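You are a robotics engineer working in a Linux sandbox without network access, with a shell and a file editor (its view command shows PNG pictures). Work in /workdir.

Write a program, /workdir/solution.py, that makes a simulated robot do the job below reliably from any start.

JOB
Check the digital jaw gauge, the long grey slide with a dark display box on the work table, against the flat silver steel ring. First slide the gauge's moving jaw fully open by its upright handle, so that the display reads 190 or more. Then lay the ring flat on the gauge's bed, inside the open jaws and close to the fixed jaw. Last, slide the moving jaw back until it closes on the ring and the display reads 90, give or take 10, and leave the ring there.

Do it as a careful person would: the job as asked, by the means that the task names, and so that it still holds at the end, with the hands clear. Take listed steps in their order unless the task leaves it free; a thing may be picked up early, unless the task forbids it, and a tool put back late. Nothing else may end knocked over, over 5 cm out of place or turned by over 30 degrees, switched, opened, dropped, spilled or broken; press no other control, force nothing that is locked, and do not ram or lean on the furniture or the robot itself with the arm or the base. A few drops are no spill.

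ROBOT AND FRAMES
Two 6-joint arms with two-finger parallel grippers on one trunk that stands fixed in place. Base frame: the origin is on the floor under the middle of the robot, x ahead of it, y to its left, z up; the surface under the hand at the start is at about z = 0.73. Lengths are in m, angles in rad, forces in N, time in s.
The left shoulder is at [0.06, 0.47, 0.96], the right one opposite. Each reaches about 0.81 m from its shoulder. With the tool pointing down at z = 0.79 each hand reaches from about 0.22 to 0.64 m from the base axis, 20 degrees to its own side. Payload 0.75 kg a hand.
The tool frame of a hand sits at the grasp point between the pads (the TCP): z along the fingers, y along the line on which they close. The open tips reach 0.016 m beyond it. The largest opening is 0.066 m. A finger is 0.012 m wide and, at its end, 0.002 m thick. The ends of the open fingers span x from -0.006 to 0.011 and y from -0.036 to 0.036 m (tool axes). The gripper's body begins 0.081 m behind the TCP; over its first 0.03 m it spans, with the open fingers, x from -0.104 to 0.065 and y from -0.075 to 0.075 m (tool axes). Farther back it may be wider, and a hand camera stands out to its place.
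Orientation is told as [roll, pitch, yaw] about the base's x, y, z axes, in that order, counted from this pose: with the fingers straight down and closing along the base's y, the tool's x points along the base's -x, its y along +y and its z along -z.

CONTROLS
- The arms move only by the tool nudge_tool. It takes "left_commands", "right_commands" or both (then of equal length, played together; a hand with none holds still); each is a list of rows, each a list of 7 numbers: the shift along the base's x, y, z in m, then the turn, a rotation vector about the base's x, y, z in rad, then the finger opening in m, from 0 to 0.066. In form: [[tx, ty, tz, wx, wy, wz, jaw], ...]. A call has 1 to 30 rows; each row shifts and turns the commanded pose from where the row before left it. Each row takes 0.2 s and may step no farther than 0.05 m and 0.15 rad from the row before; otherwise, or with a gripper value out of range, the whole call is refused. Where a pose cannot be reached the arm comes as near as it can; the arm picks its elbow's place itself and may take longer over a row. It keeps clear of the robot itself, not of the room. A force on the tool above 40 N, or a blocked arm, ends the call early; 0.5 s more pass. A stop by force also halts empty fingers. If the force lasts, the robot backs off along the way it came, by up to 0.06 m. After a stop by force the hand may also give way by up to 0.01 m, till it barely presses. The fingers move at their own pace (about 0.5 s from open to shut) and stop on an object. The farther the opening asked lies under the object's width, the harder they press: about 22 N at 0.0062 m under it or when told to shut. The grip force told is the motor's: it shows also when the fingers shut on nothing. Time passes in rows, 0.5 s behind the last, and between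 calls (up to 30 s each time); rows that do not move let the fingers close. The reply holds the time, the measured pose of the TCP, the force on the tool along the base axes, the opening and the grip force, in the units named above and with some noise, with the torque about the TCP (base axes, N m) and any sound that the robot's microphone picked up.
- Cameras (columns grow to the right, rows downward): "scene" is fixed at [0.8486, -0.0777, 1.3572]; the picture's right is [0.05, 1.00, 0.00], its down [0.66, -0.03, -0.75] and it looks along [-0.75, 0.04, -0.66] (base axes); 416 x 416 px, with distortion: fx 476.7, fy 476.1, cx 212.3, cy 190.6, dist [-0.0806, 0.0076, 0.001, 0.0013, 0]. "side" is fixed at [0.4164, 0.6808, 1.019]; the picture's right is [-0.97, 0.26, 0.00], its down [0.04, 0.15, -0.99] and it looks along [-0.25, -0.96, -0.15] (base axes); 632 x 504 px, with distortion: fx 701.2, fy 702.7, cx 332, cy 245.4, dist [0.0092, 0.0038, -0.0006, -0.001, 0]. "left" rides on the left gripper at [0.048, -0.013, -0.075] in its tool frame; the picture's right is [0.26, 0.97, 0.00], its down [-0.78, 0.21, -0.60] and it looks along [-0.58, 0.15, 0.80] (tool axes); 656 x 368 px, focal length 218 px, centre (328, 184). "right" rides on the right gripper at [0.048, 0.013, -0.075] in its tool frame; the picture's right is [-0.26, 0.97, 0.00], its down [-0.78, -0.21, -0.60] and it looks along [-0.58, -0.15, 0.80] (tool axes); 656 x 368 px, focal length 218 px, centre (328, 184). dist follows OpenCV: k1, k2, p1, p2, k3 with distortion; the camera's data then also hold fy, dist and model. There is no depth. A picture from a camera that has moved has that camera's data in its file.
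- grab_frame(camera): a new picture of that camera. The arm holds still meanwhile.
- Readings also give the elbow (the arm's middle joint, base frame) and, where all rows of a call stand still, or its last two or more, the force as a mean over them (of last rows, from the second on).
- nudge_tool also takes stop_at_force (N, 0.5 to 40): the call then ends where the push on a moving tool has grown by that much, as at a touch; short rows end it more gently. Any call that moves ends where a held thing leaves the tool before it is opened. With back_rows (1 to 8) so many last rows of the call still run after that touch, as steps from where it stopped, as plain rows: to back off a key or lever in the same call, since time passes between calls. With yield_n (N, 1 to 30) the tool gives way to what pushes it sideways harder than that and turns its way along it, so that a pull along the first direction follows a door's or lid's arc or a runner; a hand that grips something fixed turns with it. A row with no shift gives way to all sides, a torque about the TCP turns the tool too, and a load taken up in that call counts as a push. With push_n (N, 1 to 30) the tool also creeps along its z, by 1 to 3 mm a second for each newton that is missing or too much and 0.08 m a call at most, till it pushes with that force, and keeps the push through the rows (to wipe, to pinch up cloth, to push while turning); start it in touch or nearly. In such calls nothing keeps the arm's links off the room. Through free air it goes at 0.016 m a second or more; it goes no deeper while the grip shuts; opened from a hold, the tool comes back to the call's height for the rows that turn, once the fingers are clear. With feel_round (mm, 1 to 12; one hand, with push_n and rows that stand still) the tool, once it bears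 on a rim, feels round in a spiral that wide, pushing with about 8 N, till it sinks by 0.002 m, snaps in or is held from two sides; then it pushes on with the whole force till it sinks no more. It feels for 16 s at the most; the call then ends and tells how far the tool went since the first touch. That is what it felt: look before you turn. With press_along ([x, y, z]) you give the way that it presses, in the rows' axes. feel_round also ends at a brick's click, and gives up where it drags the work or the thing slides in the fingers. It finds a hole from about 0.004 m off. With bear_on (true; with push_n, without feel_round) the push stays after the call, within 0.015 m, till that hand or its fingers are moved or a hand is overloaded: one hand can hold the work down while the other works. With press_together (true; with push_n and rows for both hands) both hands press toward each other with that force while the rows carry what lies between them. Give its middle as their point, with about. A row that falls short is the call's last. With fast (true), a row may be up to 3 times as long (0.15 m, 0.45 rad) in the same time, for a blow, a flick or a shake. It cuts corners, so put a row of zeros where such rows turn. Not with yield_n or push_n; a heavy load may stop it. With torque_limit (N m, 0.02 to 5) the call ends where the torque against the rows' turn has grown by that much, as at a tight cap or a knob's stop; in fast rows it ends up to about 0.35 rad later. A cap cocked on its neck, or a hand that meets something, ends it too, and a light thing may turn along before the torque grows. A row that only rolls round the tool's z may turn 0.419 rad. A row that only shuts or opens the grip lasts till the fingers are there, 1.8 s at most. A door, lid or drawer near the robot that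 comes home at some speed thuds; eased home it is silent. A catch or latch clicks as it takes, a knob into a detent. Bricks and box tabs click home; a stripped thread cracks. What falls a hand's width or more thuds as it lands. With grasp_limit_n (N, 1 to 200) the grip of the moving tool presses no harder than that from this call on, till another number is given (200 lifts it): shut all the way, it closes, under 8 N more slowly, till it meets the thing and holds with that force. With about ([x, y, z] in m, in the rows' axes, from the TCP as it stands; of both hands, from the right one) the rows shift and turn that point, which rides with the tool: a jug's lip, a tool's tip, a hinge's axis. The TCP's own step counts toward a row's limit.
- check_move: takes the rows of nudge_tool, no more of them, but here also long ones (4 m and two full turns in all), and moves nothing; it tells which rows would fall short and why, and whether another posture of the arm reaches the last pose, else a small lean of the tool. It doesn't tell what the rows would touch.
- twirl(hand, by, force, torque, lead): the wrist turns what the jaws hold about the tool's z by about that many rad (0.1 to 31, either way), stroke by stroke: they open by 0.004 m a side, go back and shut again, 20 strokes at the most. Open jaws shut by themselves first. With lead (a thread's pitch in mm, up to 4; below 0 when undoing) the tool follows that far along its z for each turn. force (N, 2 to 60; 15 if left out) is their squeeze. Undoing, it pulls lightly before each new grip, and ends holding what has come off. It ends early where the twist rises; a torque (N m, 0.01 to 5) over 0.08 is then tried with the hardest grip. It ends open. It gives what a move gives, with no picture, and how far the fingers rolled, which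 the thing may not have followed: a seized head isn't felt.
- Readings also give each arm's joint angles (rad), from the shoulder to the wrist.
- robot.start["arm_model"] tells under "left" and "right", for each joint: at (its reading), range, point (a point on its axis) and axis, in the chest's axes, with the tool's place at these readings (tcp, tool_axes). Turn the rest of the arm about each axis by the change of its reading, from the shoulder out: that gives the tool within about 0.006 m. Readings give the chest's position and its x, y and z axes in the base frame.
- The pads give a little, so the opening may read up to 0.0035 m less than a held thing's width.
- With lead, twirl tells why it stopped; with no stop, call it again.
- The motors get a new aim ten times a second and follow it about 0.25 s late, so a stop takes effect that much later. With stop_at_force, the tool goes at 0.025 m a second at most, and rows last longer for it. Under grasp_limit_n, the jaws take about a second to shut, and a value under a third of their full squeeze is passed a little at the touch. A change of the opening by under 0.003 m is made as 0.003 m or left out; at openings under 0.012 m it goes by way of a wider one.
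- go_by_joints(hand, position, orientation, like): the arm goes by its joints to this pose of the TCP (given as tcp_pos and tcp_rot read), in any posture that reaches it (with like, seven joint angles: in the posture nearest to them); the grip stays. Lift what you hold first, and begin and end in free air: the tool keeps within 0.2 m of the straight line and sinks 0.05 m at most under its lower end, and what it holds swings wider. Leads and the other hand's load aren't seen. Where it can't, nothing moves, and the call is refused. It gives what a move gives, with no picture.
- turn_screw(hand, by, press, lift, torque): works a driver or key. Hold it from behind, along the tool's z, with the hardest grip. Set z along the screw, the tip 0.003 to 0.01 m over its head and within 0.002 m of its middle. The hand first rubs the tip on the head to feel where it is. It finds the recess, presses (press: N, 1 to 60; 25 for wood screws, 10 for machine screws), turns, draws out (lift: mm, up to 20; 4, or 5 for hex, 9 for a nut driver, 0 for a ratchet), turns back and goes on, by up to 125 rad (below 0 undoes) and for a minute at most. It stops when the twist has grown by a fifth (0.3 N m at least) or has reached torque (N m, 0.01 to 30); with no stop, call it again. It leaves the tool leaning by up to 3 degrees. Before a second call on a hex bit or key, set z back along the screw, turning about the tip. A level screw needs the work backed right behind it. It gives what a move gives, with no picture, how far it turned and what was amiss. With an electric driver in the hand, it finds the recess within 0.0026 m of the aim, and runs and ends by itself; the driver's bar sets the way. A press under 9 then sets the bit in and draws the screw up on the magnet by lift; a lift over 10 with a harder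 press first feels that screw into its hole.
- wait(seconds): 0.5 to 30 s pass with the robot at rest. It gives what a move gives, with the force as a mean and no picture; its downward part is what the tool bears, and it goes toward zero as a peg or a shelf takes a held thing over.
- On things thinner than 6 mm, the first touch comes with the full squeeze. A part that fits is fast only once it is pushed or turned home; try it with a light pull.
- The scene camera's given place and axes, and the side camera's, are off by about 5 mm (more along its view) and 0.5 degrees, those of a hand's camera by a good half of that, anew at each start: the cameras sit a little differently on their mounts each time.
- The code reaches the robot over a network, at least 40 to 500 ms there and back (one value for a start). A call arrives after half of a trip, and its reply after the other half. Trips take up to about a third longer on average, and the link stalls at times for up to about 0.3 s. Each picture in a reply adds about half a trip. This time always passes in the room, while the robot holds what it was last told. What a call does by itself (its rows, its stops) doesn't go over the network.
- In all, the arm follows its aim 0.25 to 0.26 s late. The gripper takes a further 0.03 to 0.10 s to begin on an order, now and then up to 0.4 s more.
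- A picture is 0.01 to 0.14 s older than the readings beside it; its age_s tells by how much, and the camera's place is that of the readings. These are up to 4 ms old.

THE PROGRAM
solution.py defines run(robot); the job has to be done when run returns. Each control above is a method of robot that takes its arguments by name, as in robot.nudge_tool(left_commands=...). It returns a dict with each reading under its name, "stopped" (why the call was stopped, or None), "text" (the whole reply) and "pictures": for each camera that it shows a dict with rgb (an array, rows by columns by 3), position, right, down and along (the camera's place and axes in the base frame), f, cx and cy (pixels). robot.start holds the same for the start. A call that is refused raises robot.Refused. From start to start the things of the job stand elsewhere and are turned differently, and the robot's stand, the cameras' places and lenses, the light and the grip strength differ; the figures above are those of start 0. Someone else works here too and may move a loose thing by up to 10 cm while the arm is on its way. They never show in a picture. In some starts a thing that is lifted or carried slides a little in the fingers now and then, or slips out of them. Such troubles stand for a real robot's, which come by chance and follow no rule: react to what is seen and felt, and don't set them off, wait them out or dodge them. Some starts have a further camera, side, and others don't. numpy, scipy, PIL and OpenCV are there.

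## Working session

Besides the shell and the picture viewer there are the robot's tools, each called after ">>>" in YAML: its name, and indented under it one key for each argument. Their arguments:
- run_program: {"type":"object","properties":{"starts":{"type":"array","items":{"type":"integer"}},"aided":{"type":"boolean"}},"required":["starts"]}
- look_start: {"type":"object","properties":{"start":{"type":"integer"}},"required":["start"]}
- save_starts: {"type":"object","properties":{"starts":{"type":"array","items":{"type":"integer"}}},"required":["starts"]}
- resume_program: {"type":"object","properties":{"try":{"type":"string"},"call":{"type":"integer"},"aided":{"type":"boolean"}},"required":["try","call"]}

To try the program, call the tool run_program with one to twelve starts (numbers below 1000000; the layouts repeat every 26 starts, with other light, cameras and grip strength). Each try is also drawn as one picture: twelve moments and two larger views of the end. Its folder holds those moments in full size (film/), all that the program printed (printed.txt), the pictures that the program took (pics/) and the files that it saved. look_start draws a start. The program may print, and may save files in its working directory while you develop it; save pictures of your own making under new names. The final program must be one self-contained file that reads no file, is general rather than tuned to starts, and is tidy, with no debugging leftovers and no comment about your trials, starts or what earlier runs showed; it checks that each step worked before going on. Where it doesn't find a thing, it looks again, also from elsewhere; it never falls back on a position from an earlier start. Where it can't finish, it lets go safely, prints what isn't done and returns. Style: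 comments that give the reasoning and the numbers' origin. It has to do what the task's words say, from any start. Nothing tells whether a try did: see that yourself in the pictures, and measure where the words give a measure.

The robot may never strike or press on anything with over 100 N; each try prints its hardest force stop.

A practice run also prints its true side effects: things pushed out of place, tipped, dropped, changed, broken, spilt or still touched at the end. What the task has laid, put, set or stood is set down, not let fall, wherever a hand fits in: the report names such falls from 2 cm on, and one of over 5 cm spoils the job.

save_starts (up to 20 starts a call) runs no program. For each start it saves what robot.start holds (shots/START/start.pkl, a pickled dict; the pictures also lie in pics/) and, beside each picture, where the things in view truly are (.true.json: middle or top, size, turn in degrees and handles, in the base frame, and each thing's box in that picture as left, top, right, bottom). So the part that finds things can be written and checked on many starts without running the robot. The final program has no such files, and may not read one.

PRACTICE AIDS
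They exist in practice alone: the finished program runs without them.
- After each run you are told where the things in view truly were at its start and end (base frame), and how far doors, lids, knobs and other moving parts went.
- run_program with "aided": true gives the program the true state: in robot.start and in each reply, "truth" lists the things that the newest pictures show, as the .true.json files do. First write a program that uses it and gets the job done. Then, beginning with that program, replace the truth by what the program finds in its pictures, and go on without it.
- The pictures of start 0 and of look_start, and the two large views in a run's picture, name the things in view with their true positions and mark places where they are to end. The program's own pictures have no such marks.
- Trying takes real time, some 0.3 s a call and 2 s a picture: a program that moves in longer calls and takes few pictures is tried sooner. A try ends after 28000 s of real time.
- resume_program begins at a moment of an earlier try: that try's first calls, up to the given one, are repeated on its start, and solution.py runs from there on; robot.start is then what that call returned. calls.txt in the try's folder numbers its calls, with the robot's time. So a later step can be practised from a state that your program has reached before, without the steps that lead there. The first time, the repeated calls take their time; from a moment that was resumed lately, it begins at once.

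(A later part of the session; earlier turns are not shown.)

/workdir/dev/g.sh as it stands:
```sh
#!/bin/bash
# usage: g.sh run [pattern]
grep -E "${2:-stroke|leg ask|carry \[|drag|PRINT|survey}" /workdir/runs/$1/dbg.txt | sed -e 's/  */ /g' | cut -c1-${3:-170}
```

```bash
cd /workdir; dev/g.sh 017_start34 "carry \[|drag|PRINT|set down" | head -20; awk '$1>=131' runs/017_start34/dbg.txt | grep -vE "grab_frame|register" | sed -e 's/  */ /g' | cut -c1-200 | head -12; echo; dev/g.sh 017_start35 "stroke|leg ask|carry \[|drag|PRINT|set down" 140; echo; dev/g.sh 017_start45 "stroke|leg ask|carry \[|drag|PRINT|survey|set down" 150
```

```text
 105.7 carry [ 90.9 160.9 -22.4] M 1.10
 107.7 carry [ 90.1 159.6 -11.5] M 1.11
 112.6 carry [ 87.2 154.9 81. ] M 1.08
 116.5 carry [ 6.9 4.5 83. ] M 1.39
 119.2 carry [-3.7 -1.1 53.5] M 1.44
 122.0 carry [-1.1 1.5 22.7] M 1.44
 124.2 carry [-4. -2. 3.6] M 1.44
 126.2 set down [-1.1 1.4 -5.8]
 127.6 set down [ 0.4 -0.2 -0.1]
 127.6 drag [-0.7 1.9 1.6]
 131.9 PRINT Setback: the left arm cannot reach
 134.3 PRINT Setback: the left arm cannot reach
 136.7 PRINT Setback: the left arm cannot reach
 136.7 PRINT Setback: the left arm cannot reach
 136.7 PRINT Setback: the left arm cannot reach
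 136.7 PRINT Setback: the left arm cannot reach
 136.7 PRINT Setback: the left arm cannot reach
 136.7 PRINT Not done.
 131.9 #79 left [0.4426, 0.0166, 0.8018] F [1.9, -2.6, -8.0] w 0.0455 0.1
 131.9 follow left 7 way [ 1 -1 -1 -1 1 -1] short [ -0.5 -11.6 9.1 -1.3 -7.4 0.3] fric [ 3.5 22.1 10.8 1.7 6. 4.9] droop [ 1.1 -17. -4.3 1.1 4.2 4.6] err [ 1. -0.4 4.2 -7. -7.1 -0. ] False
 131.9 PRINT Setback: the left arm cannot reach
 134.3 #80 left [0.4392, 0.0144, 0.8381] F [4.4, -5.2, -7.2] w 0.0455 0.1
 134.3 follow left 7 way [ 1 -1 -1 -1 1 -1] short [ -2.8 -13.2 16. 0.9 -10.9 -1.7] fric [ 3.5 22.1 10.8 1.7 6. 4.9] droop [ 1.1 -17. -4.3 1.1 4.2 4.6] err [ 1.1 0.9 3. -6.8 -4.2 0.3] False
 134.3 PRINT Setback: the left arm cannot reach
 136.7 #81 left [0.4373, 0.0104, 0.874] F [-16.5, 23.0, -3.0] w 0.0455 0.1
 136.7 follow left 7 way [ 1 1 -1 -1 1 -1] short [ -1.5 -19. 24.3 -2.4 -15.8 0.5] fric [ 3.5 22.1 10.8 1.7 6. 4.9] droop [ 1.1 -17. -4.3 1.1 4.2 4.6] err [ 1.2 0.8 4. -6.9 -8.4 0.8] False
 136.7 PRINT Setback: the left arm cannot reach
 136.7 PRINT Setback: the left arm cannot reach
 136.7 PRINT Setback: the left arm cannot reach
 136.7 PRINT Setback: the left arm cannot reach

 6.7 stroke right yaw 10 lean 40 to 0.200 [3.3 2.3 1.9 1.8 1.8 2. 3.3] [inf 3.6 3.6 3.5 3.7 3.9 3.3]
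 32.2 leg ask 52.0 moved 53.6 gap 63.4 trail 2.0 TRUE ring [210.6 207.3 -4. ] tilt 0 gap 63.0
 34.8 leg ask 48.4 moved 48.2 gap 111.6 trail -1.6 TRUE ring [210.6 207.3 -4. ] tilt 0 gap 111.2
 37.5 leg ask 50.2 moved 49.9 gap 161.6 trail 0.2 TRUE ring [210.6 207.3 -4. ] tilt 0 gap 161.3
 39.6 leg ask 26.6 moved 25.6 gap 187.1 trail 0.2 TRUE ring [210.6 207.3 -4. ] tilt 0 gap 186.7
 42.1 PRINT Setback: stopped in row 4 (right hand): the force on the tool passed its limit at 40 N (the readings are from after the stop); t
 83.3 drag [ 37.2 -61.5 -8.8]
 86.7 drag [ 18.5 -27.3 -8.6]
 89.4 drag [ 11. -12. -8.1]
 91.8 drag [ 11.1 -11.5 -8.3]
 94.5 drag [ 9.8 -11.2 -8.1]
 96.6 drag [ 9.6 -10.9 -7.6]
 99.0 drag [ 8.9 -10.1 -8.1]
 101.2 drag [ 7.3 -9.3 -8. ]
 139.3 carry [101.4 198.8 -22.5] M 1.07
 141.5 carry [101.1 199.3 -19.5] M 1.08
 143.5 carry [ 97.5 199.7 -14.5] M 1.07
 148.5 carry [ 99. 193.4 79.1] M 1.04
 153.5 carry [ 5.9 2.6 91. ] M 1.37
 156.3 carry [ 7.2 -4.6 65.5] M 1.41
 159.1 carry [ 2.5 -2.9 34.4] M 1.41
 161.7 carry [ 1.2 -3.2 11.5] M 1.41
 163.7 set down [ -0.9 -1. -12.7]
 165.1 set down [ 1.5 0.7 -0.5]
 165.1 drag [-3.6 -2. 0.7]
 175.5 stroke right yaw 40 lean 25 to 0.090 [2.1 1.4 1.2 1.2 1.2 1.3 1.4] [inf 2.7 2.8 2.7 2.6 2.7 2.1]
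 195.8 leg ask 52.0 moved 55.0 gap 146.4 trail 2.0 TRUE ring [51.7 -5.4 18. ] tilt 0 gap 145.2
 198.2 leg ask 41.4 moved 41.6 gap 104.8 trail -3.0 TRUE ring [51.7 -5.4 18. ] tilt 0 gap 100.8
 200.4 PRINT Setback: stopped in row 4 (right hand): the force on the tool passed its limit at 40 N (the readings are from after the stop); 
 209.6 PRINT Done: the jaw is closed on the ring.

 6.4 survey ring q 0.98 [153.3 188. -3.5] [0.2802 0.0333 0.7485] tilt [12.1 -3.3] gap 8.0 TRUE ring [151.6 187.1 -4. ] tilt 0 gap 10.0
 6.4 stroke right yaw 10 lean 30 to 0.073 [1.8 1.3 1.7 5.1 inf inf inf] [inf 3.6 3. 3.3 3.7 3.5 3.2]
 32.5 leg ask 52.0 moved 50.4 gap 61.0 trail 2.0 TRUE ring [151.6 187.1 -4. ] tilt 0 gap 60.3
 34.5 leg ask 17.1 moved 15.7 gap 76.7 trail 1.6 TRUE ring [151.6 187.1 -4. ] tilt 0 gap 76.2
 44.7 survey ring q 0.98 [153.2 188.1 -3.5] [0.2802 0.0333 0.7485] tilt [11.5 -2.7] gap 76.0 TRUE ring [151.6 187.1 -4. ] tilt 0 gap 76.4
 44.7 stroke left yaw -10 lean 25 to 0.200 [1.1 1. 1. 1. 1. 1. 1.1] [inf 2. 1.8 1.6 1.5 1.4 1.1]
 64.3 leg ask 52.0 moved 52.9 gap 128.4 trail 2.0 TRUE ring [151.6 187.1 -4. ] tilt 0 gap 127.7
 66.8 leg ask 49.1 moved 50.2 gap 178.6 trail -0.9 TRUE ring [151.6 187.1 -4. ] tilt 0 gap 178.3
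 68.4 leg ask 8.2 moved 6.6 gap 185.2 trail -1.2 TRUE ring [151.6 187.1 -4. ] tilt 0 gap 184.9
 70.6 leg ask 19.4 moved 15.0 gap 200.2 trail 1.6 TRUE ring [151.6 187.1 -4. ] tilt 0 gap 200.0
 79.8 survey ring q 0.98 [154.1 188.8 -4.5] [0.2792 0.0339 0.7475] tilt [14.7 -5.1] gap 200.0 TRUE ring [151.6 187.1 -4. ] tilt 0 gap 200.0
 105.3 drag [ 11.8 -22.8 -1.1]
 107.8 drag [ 3. -1. -1.2]
 118.0 survey ring q 0.98 [125.8 186.4 -4.8] [0.2882 0.007 0.7472] tilt [11.8 -1.8] gap 200.0 TRUE ring [123.2 184.4 -4. ] tilt 0 gap 200.0
 145.6 drag [-1.2 25.3 -3.5]
 148.0 drag [-0. 4.9 -3.7]
 158.1 survey ring q 0.97 [150.2 180.3 -4.2] [0.2884 0.0321 0.7478] tilt [12.5 -0.1] gap 200.0 TRUE ring [147.6 178.8 -4. ] tilt 0 gap 200.0
 182.2 drag [ 8.9 -25. -0.9]
 184.6 drag [ 1.1 -1.6 -1. ]
 194.9 survey ring q 0.96 [123.3 178.4 -4.5] [0.2966 0.0064 0.7475] tilt [ 6.9 -7.6] gap 200.0 TRUE ring [121.4 176.6 -4. ] tilt 0 gap 200.0
 212.9 PRINT Setback: the ring is not where it was
 221.6 survey ring q 0.98 [207.4 140.5 -3.7] [0.3138 0.0971 0.7483] tilt [16.8 -2.9] gap 200.0 TRUE ring [205.3 139.8 -4. ] tilt 0 gap 200.0
 246.0 drag [ 2.2 -57.7 -2.3]
 249.3 drag [ -3.8 -10.8 -2.6]
 259.4 survey ring q 0.95 [160.6 149.7 -4.4] [0.3157 0.0495 0.7476] tilt [14.6 1. ] gap 200.0 TRUE ring [158.1 148.6 -4. ] tilt 0 gap 200.0
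 283.7 carry [105.5 144.1 -18.1] M 1.08
 286.0 carry [106. 143.6 -11.2] M 1.08
 290.7 carry [105.7 139.7 77.8] M 1.05
 294.3 carry [ 8.6 10.2 83.8] M 1.38
 297.0 carry [-1.5 1.2 57.7] M 1.42
 299.7 carry [-2.8 -0.5 31.4] M 1.43
 302.2 carry [-0.4 -0. 6.7] M 1.43
 304.1 set down [-1.3 0.8 -8.9]
 305.4 set down [ 1.3 -1.1 -0.3]
 305.4 drag [-0.6 0.5 1. ]
 306.9 PRINT Setback: stopped in row 1 (left hand): the force on the tool passed its limit at 40 N (the readings are from after the stop); the command
 315.5 survey ring q 0.79 [53.3 -1.8 18. ] [ 0.4881 -0.0195 0.77 ] tilt [22.6 11.6] gap 200.0 TRUE ring [52.6 -1.5 18. ] tilt 0 gap 200.0
 315.5 stroke left yaw 10 lean 35 to 0.090 [1.4 1.3 1.3 1.3 1.3 1.3 1.5] [inf 2. 2.1 2.3 2.5 2.7 1.5]
 333.3 leg ask 52.0 moved 50.7 gap 148.3 trail 2.0 TRUE ring [52.6 -1.5 18. ] tilt 0 gap 149.2
 335.7 leg ask 47.5 moved 47.2 gap 101.1 trail 1.3 TRUE ring [52.6 -1.5 18. ] tilt 0 gap 101.2
 337.8 leg ask 14.4 moved 13.4 gap 87.7 trail 0.3 TRUE ring [44.1 -2.6 18. ] tilt 0 gap 88.0
 337.8 PRINT Not done.
```

```bash
cd /workdir; awk '$1>=72 && $1<=95' runs/017_start35/dbg.txt | grep -vE "grab_frame|follow|option" | sed -e 's/  */ /g' | cut -c1-220 | head -40; echo;  awk '$1>=188 && $1<=201' runs/017_start35/dbg.txt | grep -vE "grab_frame|follow" | sed -e 's/  */ /g' | cut -c1-220
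```

```text
 73.8 #38 right [0.2907, -0.0432, 0.7904] F [2.2, 4.4, 5.1] w 0.045 0.2
 74.9 #39 right [0.2912, -0.0421, 0.7879] F [2.1, 4.5, 4.3] w 0.045 0.2
 74.9 register q 0.63 n 224 move [ 7.9 -3.9 -8.8] [ 12.4 -22.6 8.5] doubt [ 1.5 2.3 1.3 7.3 4.4 12.8 3. ] gap 200.1 TRUE ring [210.6 207.3 -4. ] tilt 0 gap 200.0
 74.9 offsets [ 28.5 1.5 -37.1 -42.4 105.1 -6.5] tcp in gauge [186.4 230.7 43.8]
 74.9 ring q 0.83 [219.6 215.8 5.2] tilt [16.6 -1.4] moved [-7.8 3.7 7.7] in tool [ 2.2 36.4 38.4] [ -80.7 -0.9 -996.7] TRUE ring [210.6 207.3 -4. ] tilt 0 gap 200.0
 74.9 stage 0.04 miss [-0.3 -1.4 -0.8] 10.4
 77.7 #41 right [0.2943, -0.0437, 0.7563] F [-6.7, -13.7, 5.7] w 0.045 0.0
 78.8 #42 right [0.2941, -0.0406, 0.7563] F [-5.9, -9.9, 5.0] w 0.045 0.1
 80.0 #43 right [0.2936, -0.041, 0.7561] F [-5.1, -10.5, 3.9] w 0.045 0.0
 80.0 register q 0.73 n 168 move [ 2.6 -0.4 0.8] [-8.1 -0.2 2. ] doubt [ 2.5 2.3 1.9 6.8 5.1 11.8 3. ] gap 200.1 TRUE ring [210.6 207.3 -4. ] tilt 0 gap 200.0
 80.0 offsets [ 32.2 -2.7 -25.4 -38.7 90.7 -2.1] tcp in gauge [189.2 230.3 11. ]
 80.0 ring q 0.84 [221.4 216.8 4.5] tilt [ 3.8 -6.5] moved [-1.4 1.6 -0.7] in tool [ 0.9 34.9 6.8] [ -74.6 3.9 -997.2] TRUE ring [210.6 207.3 -4. ] tilt 0 gap 200.0
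 80.0 stage 0.006 miss [-1.4 0.3 1.3] 13.3
 82.0 #45 right [0.294, -0.0402, 0.7498] F [-6.7, -13.2, 9.3] w 0.0452 1.1
 83.3 #46 right [0.2939, -0.0423, 0.7493] F [-3.0, -5.2, 11.2] w 0.019 32.8
 83.3 register q 0.60 n 72 move [ 0.7 -0.3 0.6] [-4.2 0.9 1.6] doubt [ 2.4 2.1 1.8 12.7 5.5 11.1 3. ] gap 200.1 TRUE ring [208.9 208.7 -4. ] tilt 0 gap 200.0
 83.3 offsets [ 33.4 -3.5 -21. -38.2 83.1 1.1] tcp in gauge [188.1 230.2 3.6]
 83.3 ring q 0.84 [220.1 218.8 4.8] tilt [29.4 -2.4] moved [-1. -2.4 0.6] in tool [ 2. 33.9 -1.2] [-115.5 7.8 -993.3] TRUE ring [208.9 208.7 -4. ] tilt 0 gap 200.0
 83.3 drag [ 37.2 -61.5 -8.8]
 86.7 #48 right [0.3117, -0.0774, 0.7496] F [2.9, 19.3, 6.2] w 0.019 33.0
 86.7 register q 0.30 n 31 move [-4.8 0.7 2.2] [ 6.1 -1. 18.8] doubt [ 2.2 2.6 2.4 7. 16.3 13.6 3. ] gap 200.1 TRUE ring [171.9 199.8 -3. ] tilt 2 gap 200.0
 86.7 ring q 0.83 [182.5 208.4 4.6] tilt [-20.4 -33.7] moved [ 0.3 0. -0.4] in tool [ 1.7 33.9 -0.7] [-102.7 -4.1 -994.7] TRUE ring [171.9 199.8 -3. ] tilt 2 gap 200.0
 86.7 drag [ 18.5 -27.3 -8.6]
 89.4 #50 right [0.3193, -0.0928, 0.749] F [-1.2, 15.6, 13.6] w 0.0187 32.9
 89.4 register q 0.26 n 23 move [0.5 0.1 0.5] [11.2 -1.5 -6.3] doubt [ 4. 4.3 3. 10.7 19.5 21.8 3. ] gap 200.1 TRUE ring [155.8 196.4 -3. ] tilt 1 gap 200.0
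 89.4 ring q 0.83 [165.9 204.7 4.1] tilt [ -8.1 -30.9] moved [ 0. 0. -0.1] in tool [ 1.7 34. -0.6] [-101.7 -5. -994.8] TRUE ring [155.8 196.4 -3. ] tilt 1 gap 200.0
 89.4 drag [ 11. -12. -8.1]
 91.8 #52 right [0.32, -0.0933, 0.749] F [-16.4, -7.9, 16.1] w 0.019 33.4
 91.8 register q 0.27 n 22 move [0.2 0. 0.7] [11.5 -1.4 -5.5] doubt [ 3.9 4.3 2.9 10.6 19.2 21.5 3. ] gap 200.1 TRUE ring [154.8 196.6 -3. ] tilt 1 gap 200.0
 91.8 ring q 0.87 [165.4 204.9 4.3] tilt [ 24.2 -14.9] moved [-0.5 -0. 0.5] in tool [ 2.1 33.8 -1.2] [-125.3 7.9 -992.1] TRUE ring [154.8 196.6 -3. ] tilt 1 gap 200.0
 91.8 drag [ 11.1 -11.5 -8.3]
 94.5 #54 right [0.32, -0.0938, 0.7491] F [-0.8, 16.5, 16.8] w 0.0187 33.1
 94.5 register q 0.29 n 26 move [0.1 0. 0.8] [11.7 -1.4 -4.7] doubt [ 3.9 4.4 3. 10.6 19.8 22. 3. ] gap 200.1 TRUE ring [154.6 195.6 -3. ] tilt 2 gap 200.0
 94.5 ring q 0.83 [164.9 203.7 4.1] tilt [-17.9 -32.8] moved [ 0.5 0. -0.4] in tool [ 1.7 33.9 -0.7] [-105.4 -4. -994.4] TRUE ring [154.6 195.6 -3. ] tilt 2 gap 200.0
 94.5 drag [ 9.8 -11.2 -8.1]

 188.1 #109 right [0.4912, 0.0319, 0.8768] F [-20.6, -24.1, -0.7] w 0.0658 0.0
 188.1 register q 0.72 n 233 move [-0.3 1.1 -2. ] [-6.7 0.3 -1.6] doubt [0.5 1.4 1.2 6.3 6.5 5.6 0.8] gap 199.9 TRUE ring [51.7 -5.4 18. ] tilt 0 gap 200.0
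 188.1 offsets [ 13.3 15. -25.9 -58.8 59.7 -21. ] tcp in gauge [208.8 13.9 120.6]
 188.1 stage 0.045 miss [ 1. -1. 2.6] 4.0
 191.2 #111 right [0.505, 0.0462, 0.8335] F [-23.3, -26.1, 0.6] w 0.0658 0.0
 191.2 register q 0.65 n 233 move [ 0.3 -1.2 0.5] [4. 5.3 6.5] doubt [0.3 0.9 0.6 5.7 4.6 5.1 0.7] gap 200.6 TRUE ring [51.7 -5.4 18. ] tilt 0 gap 200.0
 191.2 offsets [ 17.9 21.8 -37.5 -71. 65.1 -7.7] tcp in gauge [220.4 -2.2 76.1]
 191.2 stage 0.0 miss [-0.5 1. -1.1] 8.4
 193.1 #113 right [0.5057, 0.0455, 0.8335] F [-5.8, -6.1, 5.3] w 0.0252 33.2
 193.1 register q 0.65 n 211 move [ 1.8 1.1 -2.2] [ 9.1 -2. 6.6] doubt [0.3 0.9 0.7 5.1 4.9 4.7 0.7] gap 201.4 TRUE ring [51.7 -5.4 18. ] tilt 0 gap 200.0
 193.1 offsets [ 21.3 16.3 -36.1 -79.5 78.5 2.9] tcp in gauge [219. -0.8 78.1]
 195.8 #115 right [0.5189, -0.0096, 0.8338] F [13.3, 11.0, -9.8] w 0.0252 33.5
 195.8 register q 0.64 n 202 move [0.3 1.2 0.5] [-1.1 5.2 5.4] doubt [0.3 1.2 0.6 4.4 4.2 4.6 1. ] gap 146.4 TRUE ring [51.7 -5.4 18. ] tilt 0 gap 145.2
 195.8 offsets [ 22. 9.6 -19.8 -87.4 65.2 13.2] tcp in gauge [163.8 -0.8 77.9]
 195.8 leg ask 52.0 moved 55.0 gap 146.4 trail 2.0 TRUE ring [51.7 -5.4 18. ] tilt 0 gap 145.2
 198.2 #117 right [0.5299, -0.0539, 0.834] F [26.5, 20.9, -9.0] w 0.0252 33.3
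 198.2 register q 0.67 n 217 move [-0.8 -4.3 1.5] [6.8 4.5 2.4] doubt [0.4 0.9 0.3 3.8 3.2 4.4 0.9] gap 104.8 TRUE ring [51.7 -5.4 18. ] tilt 0 gap 100.8
 198.2 offsets [ 30. 26. -46.3 -103.5 77.2 30.5] tcp in gauge [123.6 -2.6 75.9]
 198.2 leg ask 41.4 moved 41.6 gap 104.8 trail -3.0 TRUE ring [51.7 -5.4 18. ] tilt 0 gap 100.8
 200.4 #119 right [0.5332, -0.0681, 0.834] F [0.4, -0.7, -4.0] w 0.0252 33.0 stopped in row 4 (right hand): the force on the tool passed its limit at 40 N (the readings are from after the stop); the commanded pose is now
 200.4 PRINT Setback: stopped in row 4 (right hand): the force on the tool passed its limit at 40 N (the readings are from after the stop); the commanded pose is now the measured one
```

```bash
cd /workdir; for r in runs/015* runs/017*; do echo -n "$r: "; grep -B1 "carry \[" $r/dbg.txt | grep "ring q" | sed -e 's/.*ring q \([0-9.]*\) .*in tool \(\[[^]]*\]\).*tilt \([0-9]*\) gap.*/\1\2t\3/' -e 's/  */ /g' | tr '\n' ' ' | cut -c1-230; echo; done; cat dev/p4_job.py | sed -n 1,80p | grep -n "def " 
```

```text
runs/015_start0: 0.66[ 2.7 -34.4 -0.7]t0 0.73[ 2.6 -34.4 -0.7]t1 0.58[ 3.1 -34.2 -1. ]t0 0.71[ 2.5 -34.8 -0.3]t1 0.55[ 3. -34.9 -0.7]t2 0.47[ 2.1 -35.4 -0.5]t1 0.41[ 2.1 -35.4 -0.4]t1 

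runs/015_start17: 0.57[ 1.2 34.6 0.8]t0 0.56[ 1.3 34.3 0.7]t1 0.59[ 1.6 34.2 0.1]t1 0.41[ 1.7 35.1 0.6]t0 0.57[ 1.9 34.3 0.2]t1 0.46[ 1.8 34.8 0.4]t1 0.49[ 1.8 34.7 0.5]t1 

runs/015_start19: 0.77[ 0.8 -34.2 -0.5]t0 0.78[ 0.8 -34.1 -0.6]t0 0.68[ 0.5 -34.3 0. ]t1 0.65[ 0.6 -34.5 0.4]t2 0.62[ 0.5 -34.5 0.5]t2 0.66[ 0.9 -34.3 -0.2]t2 0.77[ 1. -34. -0.8]t1 0.76[ 0.7 -33.8 -1.3]t2 0.74[ 1.1 -34.1 -0.4]t1 0.62[ 1.2 -34.2 -0.

runs/015_start20: 0.73[ 1.8 -34.2 -0.1]t0 0.75[ 2.2 -34.4 0.2]t1 0.51[ 2.4 -34.3 0.1]t2 0.72[ 2.2 -34.6 0.8]t1 0.65[ 2.7 -34.3 0.2]t2 0.50[ 1.8 -34.9 0.8]t0 

runs/015_start5: 0.74[ 2.2 33.3 -1.2]t0 0.68[ 1.8 33.6 -0.9]t1 0.71[ 1.6 33.8 -0.5]t3 0.76[ 1.8 34. 0.4]t2 0.63[ 2.1 34.9 0.2]t2 0.70[ 2.1 33.9 -0. ]t2 0.61[ 2.1 34.4 0. ]t1 

runs/017_start28: 0.70[ 1.8 -34.2 -0.2]t0 0.69[ 1.7 -34.4 0.1]t0 0.67[ 1.6 -34.7 0.5]t1 0.68[ 1.6 -34.6 0.3]t2 0.62[ 1.8 -34.5 0.1]t2 0.39[ 1.2 -35. 0.1]t1 0.38[ 1.2 -34.9 0.1]t3 

runs/017_start29: 0.75[ 2.4 -34.5 -0.7]t0 0.74[ 2.3 -34.5 -0.8]t2 0.67[ 2.6 -34.3 -1.2]t2 0.73[ 2.3 -34.6 -0.6]t1 0.62[ 2.7 -34.7 -0.9]t3 0.45[ 1.9 -35.2 -0.9]t1 0.45[ 1.9 -35.2 -0.7]t1 

runs/017_start30: 0.75[ 2. -34.1 -0.5]t0 0.69[ 1.6 -34.5 -0.5]t1 0.66[ 2.3 -33.9 -0.7]t1 0.73[ 2.1 -34.2 -0.5]t1 0.63[ 2.3 -34.3 -0.5]t3 0.72[ 2. -34.3 -0.4]t2 0.42[ 1.6 -34.8 -0.5]t2 

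runs/017_start32: 0.77[ 2.2 -34.4 -0.1]t0 0.75[ 2.1 -34.5 0.3]t2 0.69[ 2.2 -34.6 0.3]t1 0.66[ 2.2 -34.6 0.2]t2 0.63[ 1.6 -35.3 0.5]t1 0.50[ 1.5 -35.3 0.5]t1 

runs/017_start33: 0.72[ 1.1 -34.1 -0.6]t0 0.69[ 1.1 -34.3 -0.5]t1 0.53[ 1. -34.6 -0.3]t1 0.67[ 0.6 -34.8 0.3]t1 0.66[ 0.7 -34.8 0.3]t2 0.60[ 1. -34.9 -0.1]t2 0.71[ 0.7 -34.7 0.3]t2 

runs/017_start34: 0.78[ 2.4 -34.5 -0.4]t0 0.77[ 2.2 -34.6 0. ]t1 0.78[ 2.2 -34.8 0.4]t1 0.78[ 2.9 -34.7 2.3]t3 0.77[ 2.8 -34.7 2.4]t2 0.48[ 2. -35.3 2.5]t3 0.80[ 2.8 -34.7 2.5]t1 

runs/017_start35: 0.71[ 1.4 -34.8 0.4]t0 0.71[ 1.4 -34.8 0.4]t2 0.71[ 1.4 -34.8 0.5]t3 0.60[ 2.1 -34.9 1.1]t1 0.72[ 2.3 -34.4 2.2]t4 0.65[ 2.4 -34.6 2.3]t1 0.71[ 2.2 -34.6 2.3]t2 0.58[ 1.8 -35. 2.2]t2 

runs/017_start45: 0.67[ 0.8 -34.1 1.3]t0 0.60[ 0.5 -34.2 1.7]t2 0.57[ 0.4 -34.2 1.8]t2 0.61[ 0.5 -34.3 1.9]t1 0.60[ 0.5 -34.3 1.9]t1 0.56[ 0.4 -34.5 1.8]t1 0.57[ 0.4 -34.4 2. ]t2 

12:    def __init__(self, robot):
22:    def register(self, view, pivot, shift, twist):
36:    def see_gauge(self, arm):
46:    def see_handle(self, arm):
51:    def see_ring(self, arm):
65:    def overviews(self):
70:    def survey(self):
```

```bash
cd /workdir && ls && ls dev && cat dev/build.py dev/ed.py dev/shim.py dev/g.sh && wc -l dev/p*.py
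```

```text
dev
pics
runs
shots
solution.py
start0
a.png
b.png
build.py
clean.py
common.py
e1.py
e2.py
ed.py
exp.py
fing.pkl
fing.py
fing0.py
g.sh
geo.py
lib0.py
ov0.png
ov1.png
ov2.png
ov2.py
overview.py
p1_vision.py
p2_arm.py
p3_plan.py
p4_job.py
sheet.py
shim.py
sol.py
t1.py
t10.py
t11.py
t12.py
t13.py
t14.py
t15.py
t16.py
t17.py
t2.py
t3.py
t4.py
t5.py
t6.py
t7.py
t8.py
t9.py
v1.py
import sys, re
parts=['p1_vision','p2_arm','p3_plan','p4_job']
import os
src=''.join(open(f'/workdir/dev/{p}.py').read() for p in parts if os.path.exists(f'/workdir/dev/{p}.py'))
dev=src+open('/workdir/dev/shim.py').read()
open('/workdir/dev/sol.py','w').write(dev)
clean=''.join(l for l in src.splitlines(True) if not l.rstrip().endswith('# DBG'))
open('/workdir/dev/clean.py','w').write(clean)
if len(sys.argv)>1:
    open('/workdir/solution.py','w').write(clean if sys.argv[1]=='clean' else dev)
print(len(clean.splitlines()),'lines')
P1,P2,P3,P4=('/workdir/dev/p1_vision.py','/workdir/dev/p2_arm.py','/workdir/dev/p3_plan.py','/workdir/dev/p4_job.py')
def sub(path, old, new):
    s=open(path).read()
    assert s.count(old)==1, (path, old, s.count(old))
    open(path,'w').write(s.replace(old,new))
def between(path, a, b, new):
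    "replace from the start of a up to (not including) b; b=None: to the end"
    s=open(path).read()
    assert s.count(a)==1, (path,a,s.count(a))
    i=s.index(a); j=len(s) if b is None else s.index(b,i+1)
    open(path,'w').write(s[:i]+new+s[j:])


# ---------------------------------------------------------------------------------- development only
import pickle, time, traceback
np.set_printoptions(linewidth=220, suppress=True, precision=4)
STATE = {"t": 0.0, "truth": {}}
def mm(v): return np.round(np.asarray(v) * 1000, 1)
OUT = [None]
def dbg(*a): print("%6.1f" % STATE["t"], *a, file=OUT[0], flush=True)
import builtins
def print(*a, **k):
    builtins.print(*a, **k)
    if "file" not in k and OUT[0]: dbg("PRINT", *a)
def truth(gauge):
    T = STATE["truth"]
    if "jaw gauge bed" not in T: return ""
    b = T["jaw gauge bed"]; R = turn(np.radians(b["yaw"]) * UP); g = Pose(np.array(b["top"]) - 0.055 * R[:, 0], R)
    s = ""
    if "ring gauge" in T: s += " TRUE ring %s tilt %s" % (mm(g.into(np.array(T["ring gauge"]["centre"]) + 0.009 * UP)), T["ring gauge"].get("tilt"))
    if "sliding gauge jaw" in T: s += " gap %.1f" % (200 - 1000 * T["sliding gauge jaw"].get("now", np.nan))
    return s
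class Spy:
    def __init__(s, robot):
        s.r, s.start, s.Refused, s.L = robot, robot.start, robot.Refused, [("start", {}, robot.start)]
        s.note(robot.start)
    def note(s, rep):
        STATE["t"] = rep.get("time_s", STATE["t"])
        for t in rep.get("truth") or []: STATE["truth"][t["name"]] = t
    def __getattr__(s, name):
        def call(**kw):
            rep = getattr(s.r, name)(**kw); s.L.append((name, kw, rep)); s.note(rep)
            if name == "nudge_tool":
                h = "left" if "left_commands" in kw else "right"
                extra = [l for l in rep["text"].split("\n") if not l.startswith(("left", "right", "chest", "time_s", "stops so far"))]
                dbg("    #%d" % (len(s.L) - 1), h, rep[h + "_tcp_pos"], "F", rep[h + "_wrist_force"], "w", rep[h + "_width"], rep[h + "_finger_force"], *extra)
            else: dbg("    #%d" % (len(s.L) - 1), name, kw)
            return rep
        return call
if "run" in globals():
    real_run = run
    def run(robot):
        spy = Spy(robot); OUT[0] = open("dbg.txt", "w")
        try: real_run(spy)
        finally:
            if SAVE_LOG: pickle.dump(spy.L, open("log.pkl", "wb"))
SAVE_LOG = True
#!/bin/bash
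# usage: g.sh run [pattern]
grep -E "${2:-stroke|leg ask|carry \[|drag|PRINT|survey}" /workdir/runs/$1/dbg.txt | sed -e 's/  */ /g' | cut -c1-${3:-170}
  443 dev/p1_vision.py
  249 dev/p2_arm.py
  138 dev/p3_plan.py
  297 dev/p4_job.py
 1127 total
```

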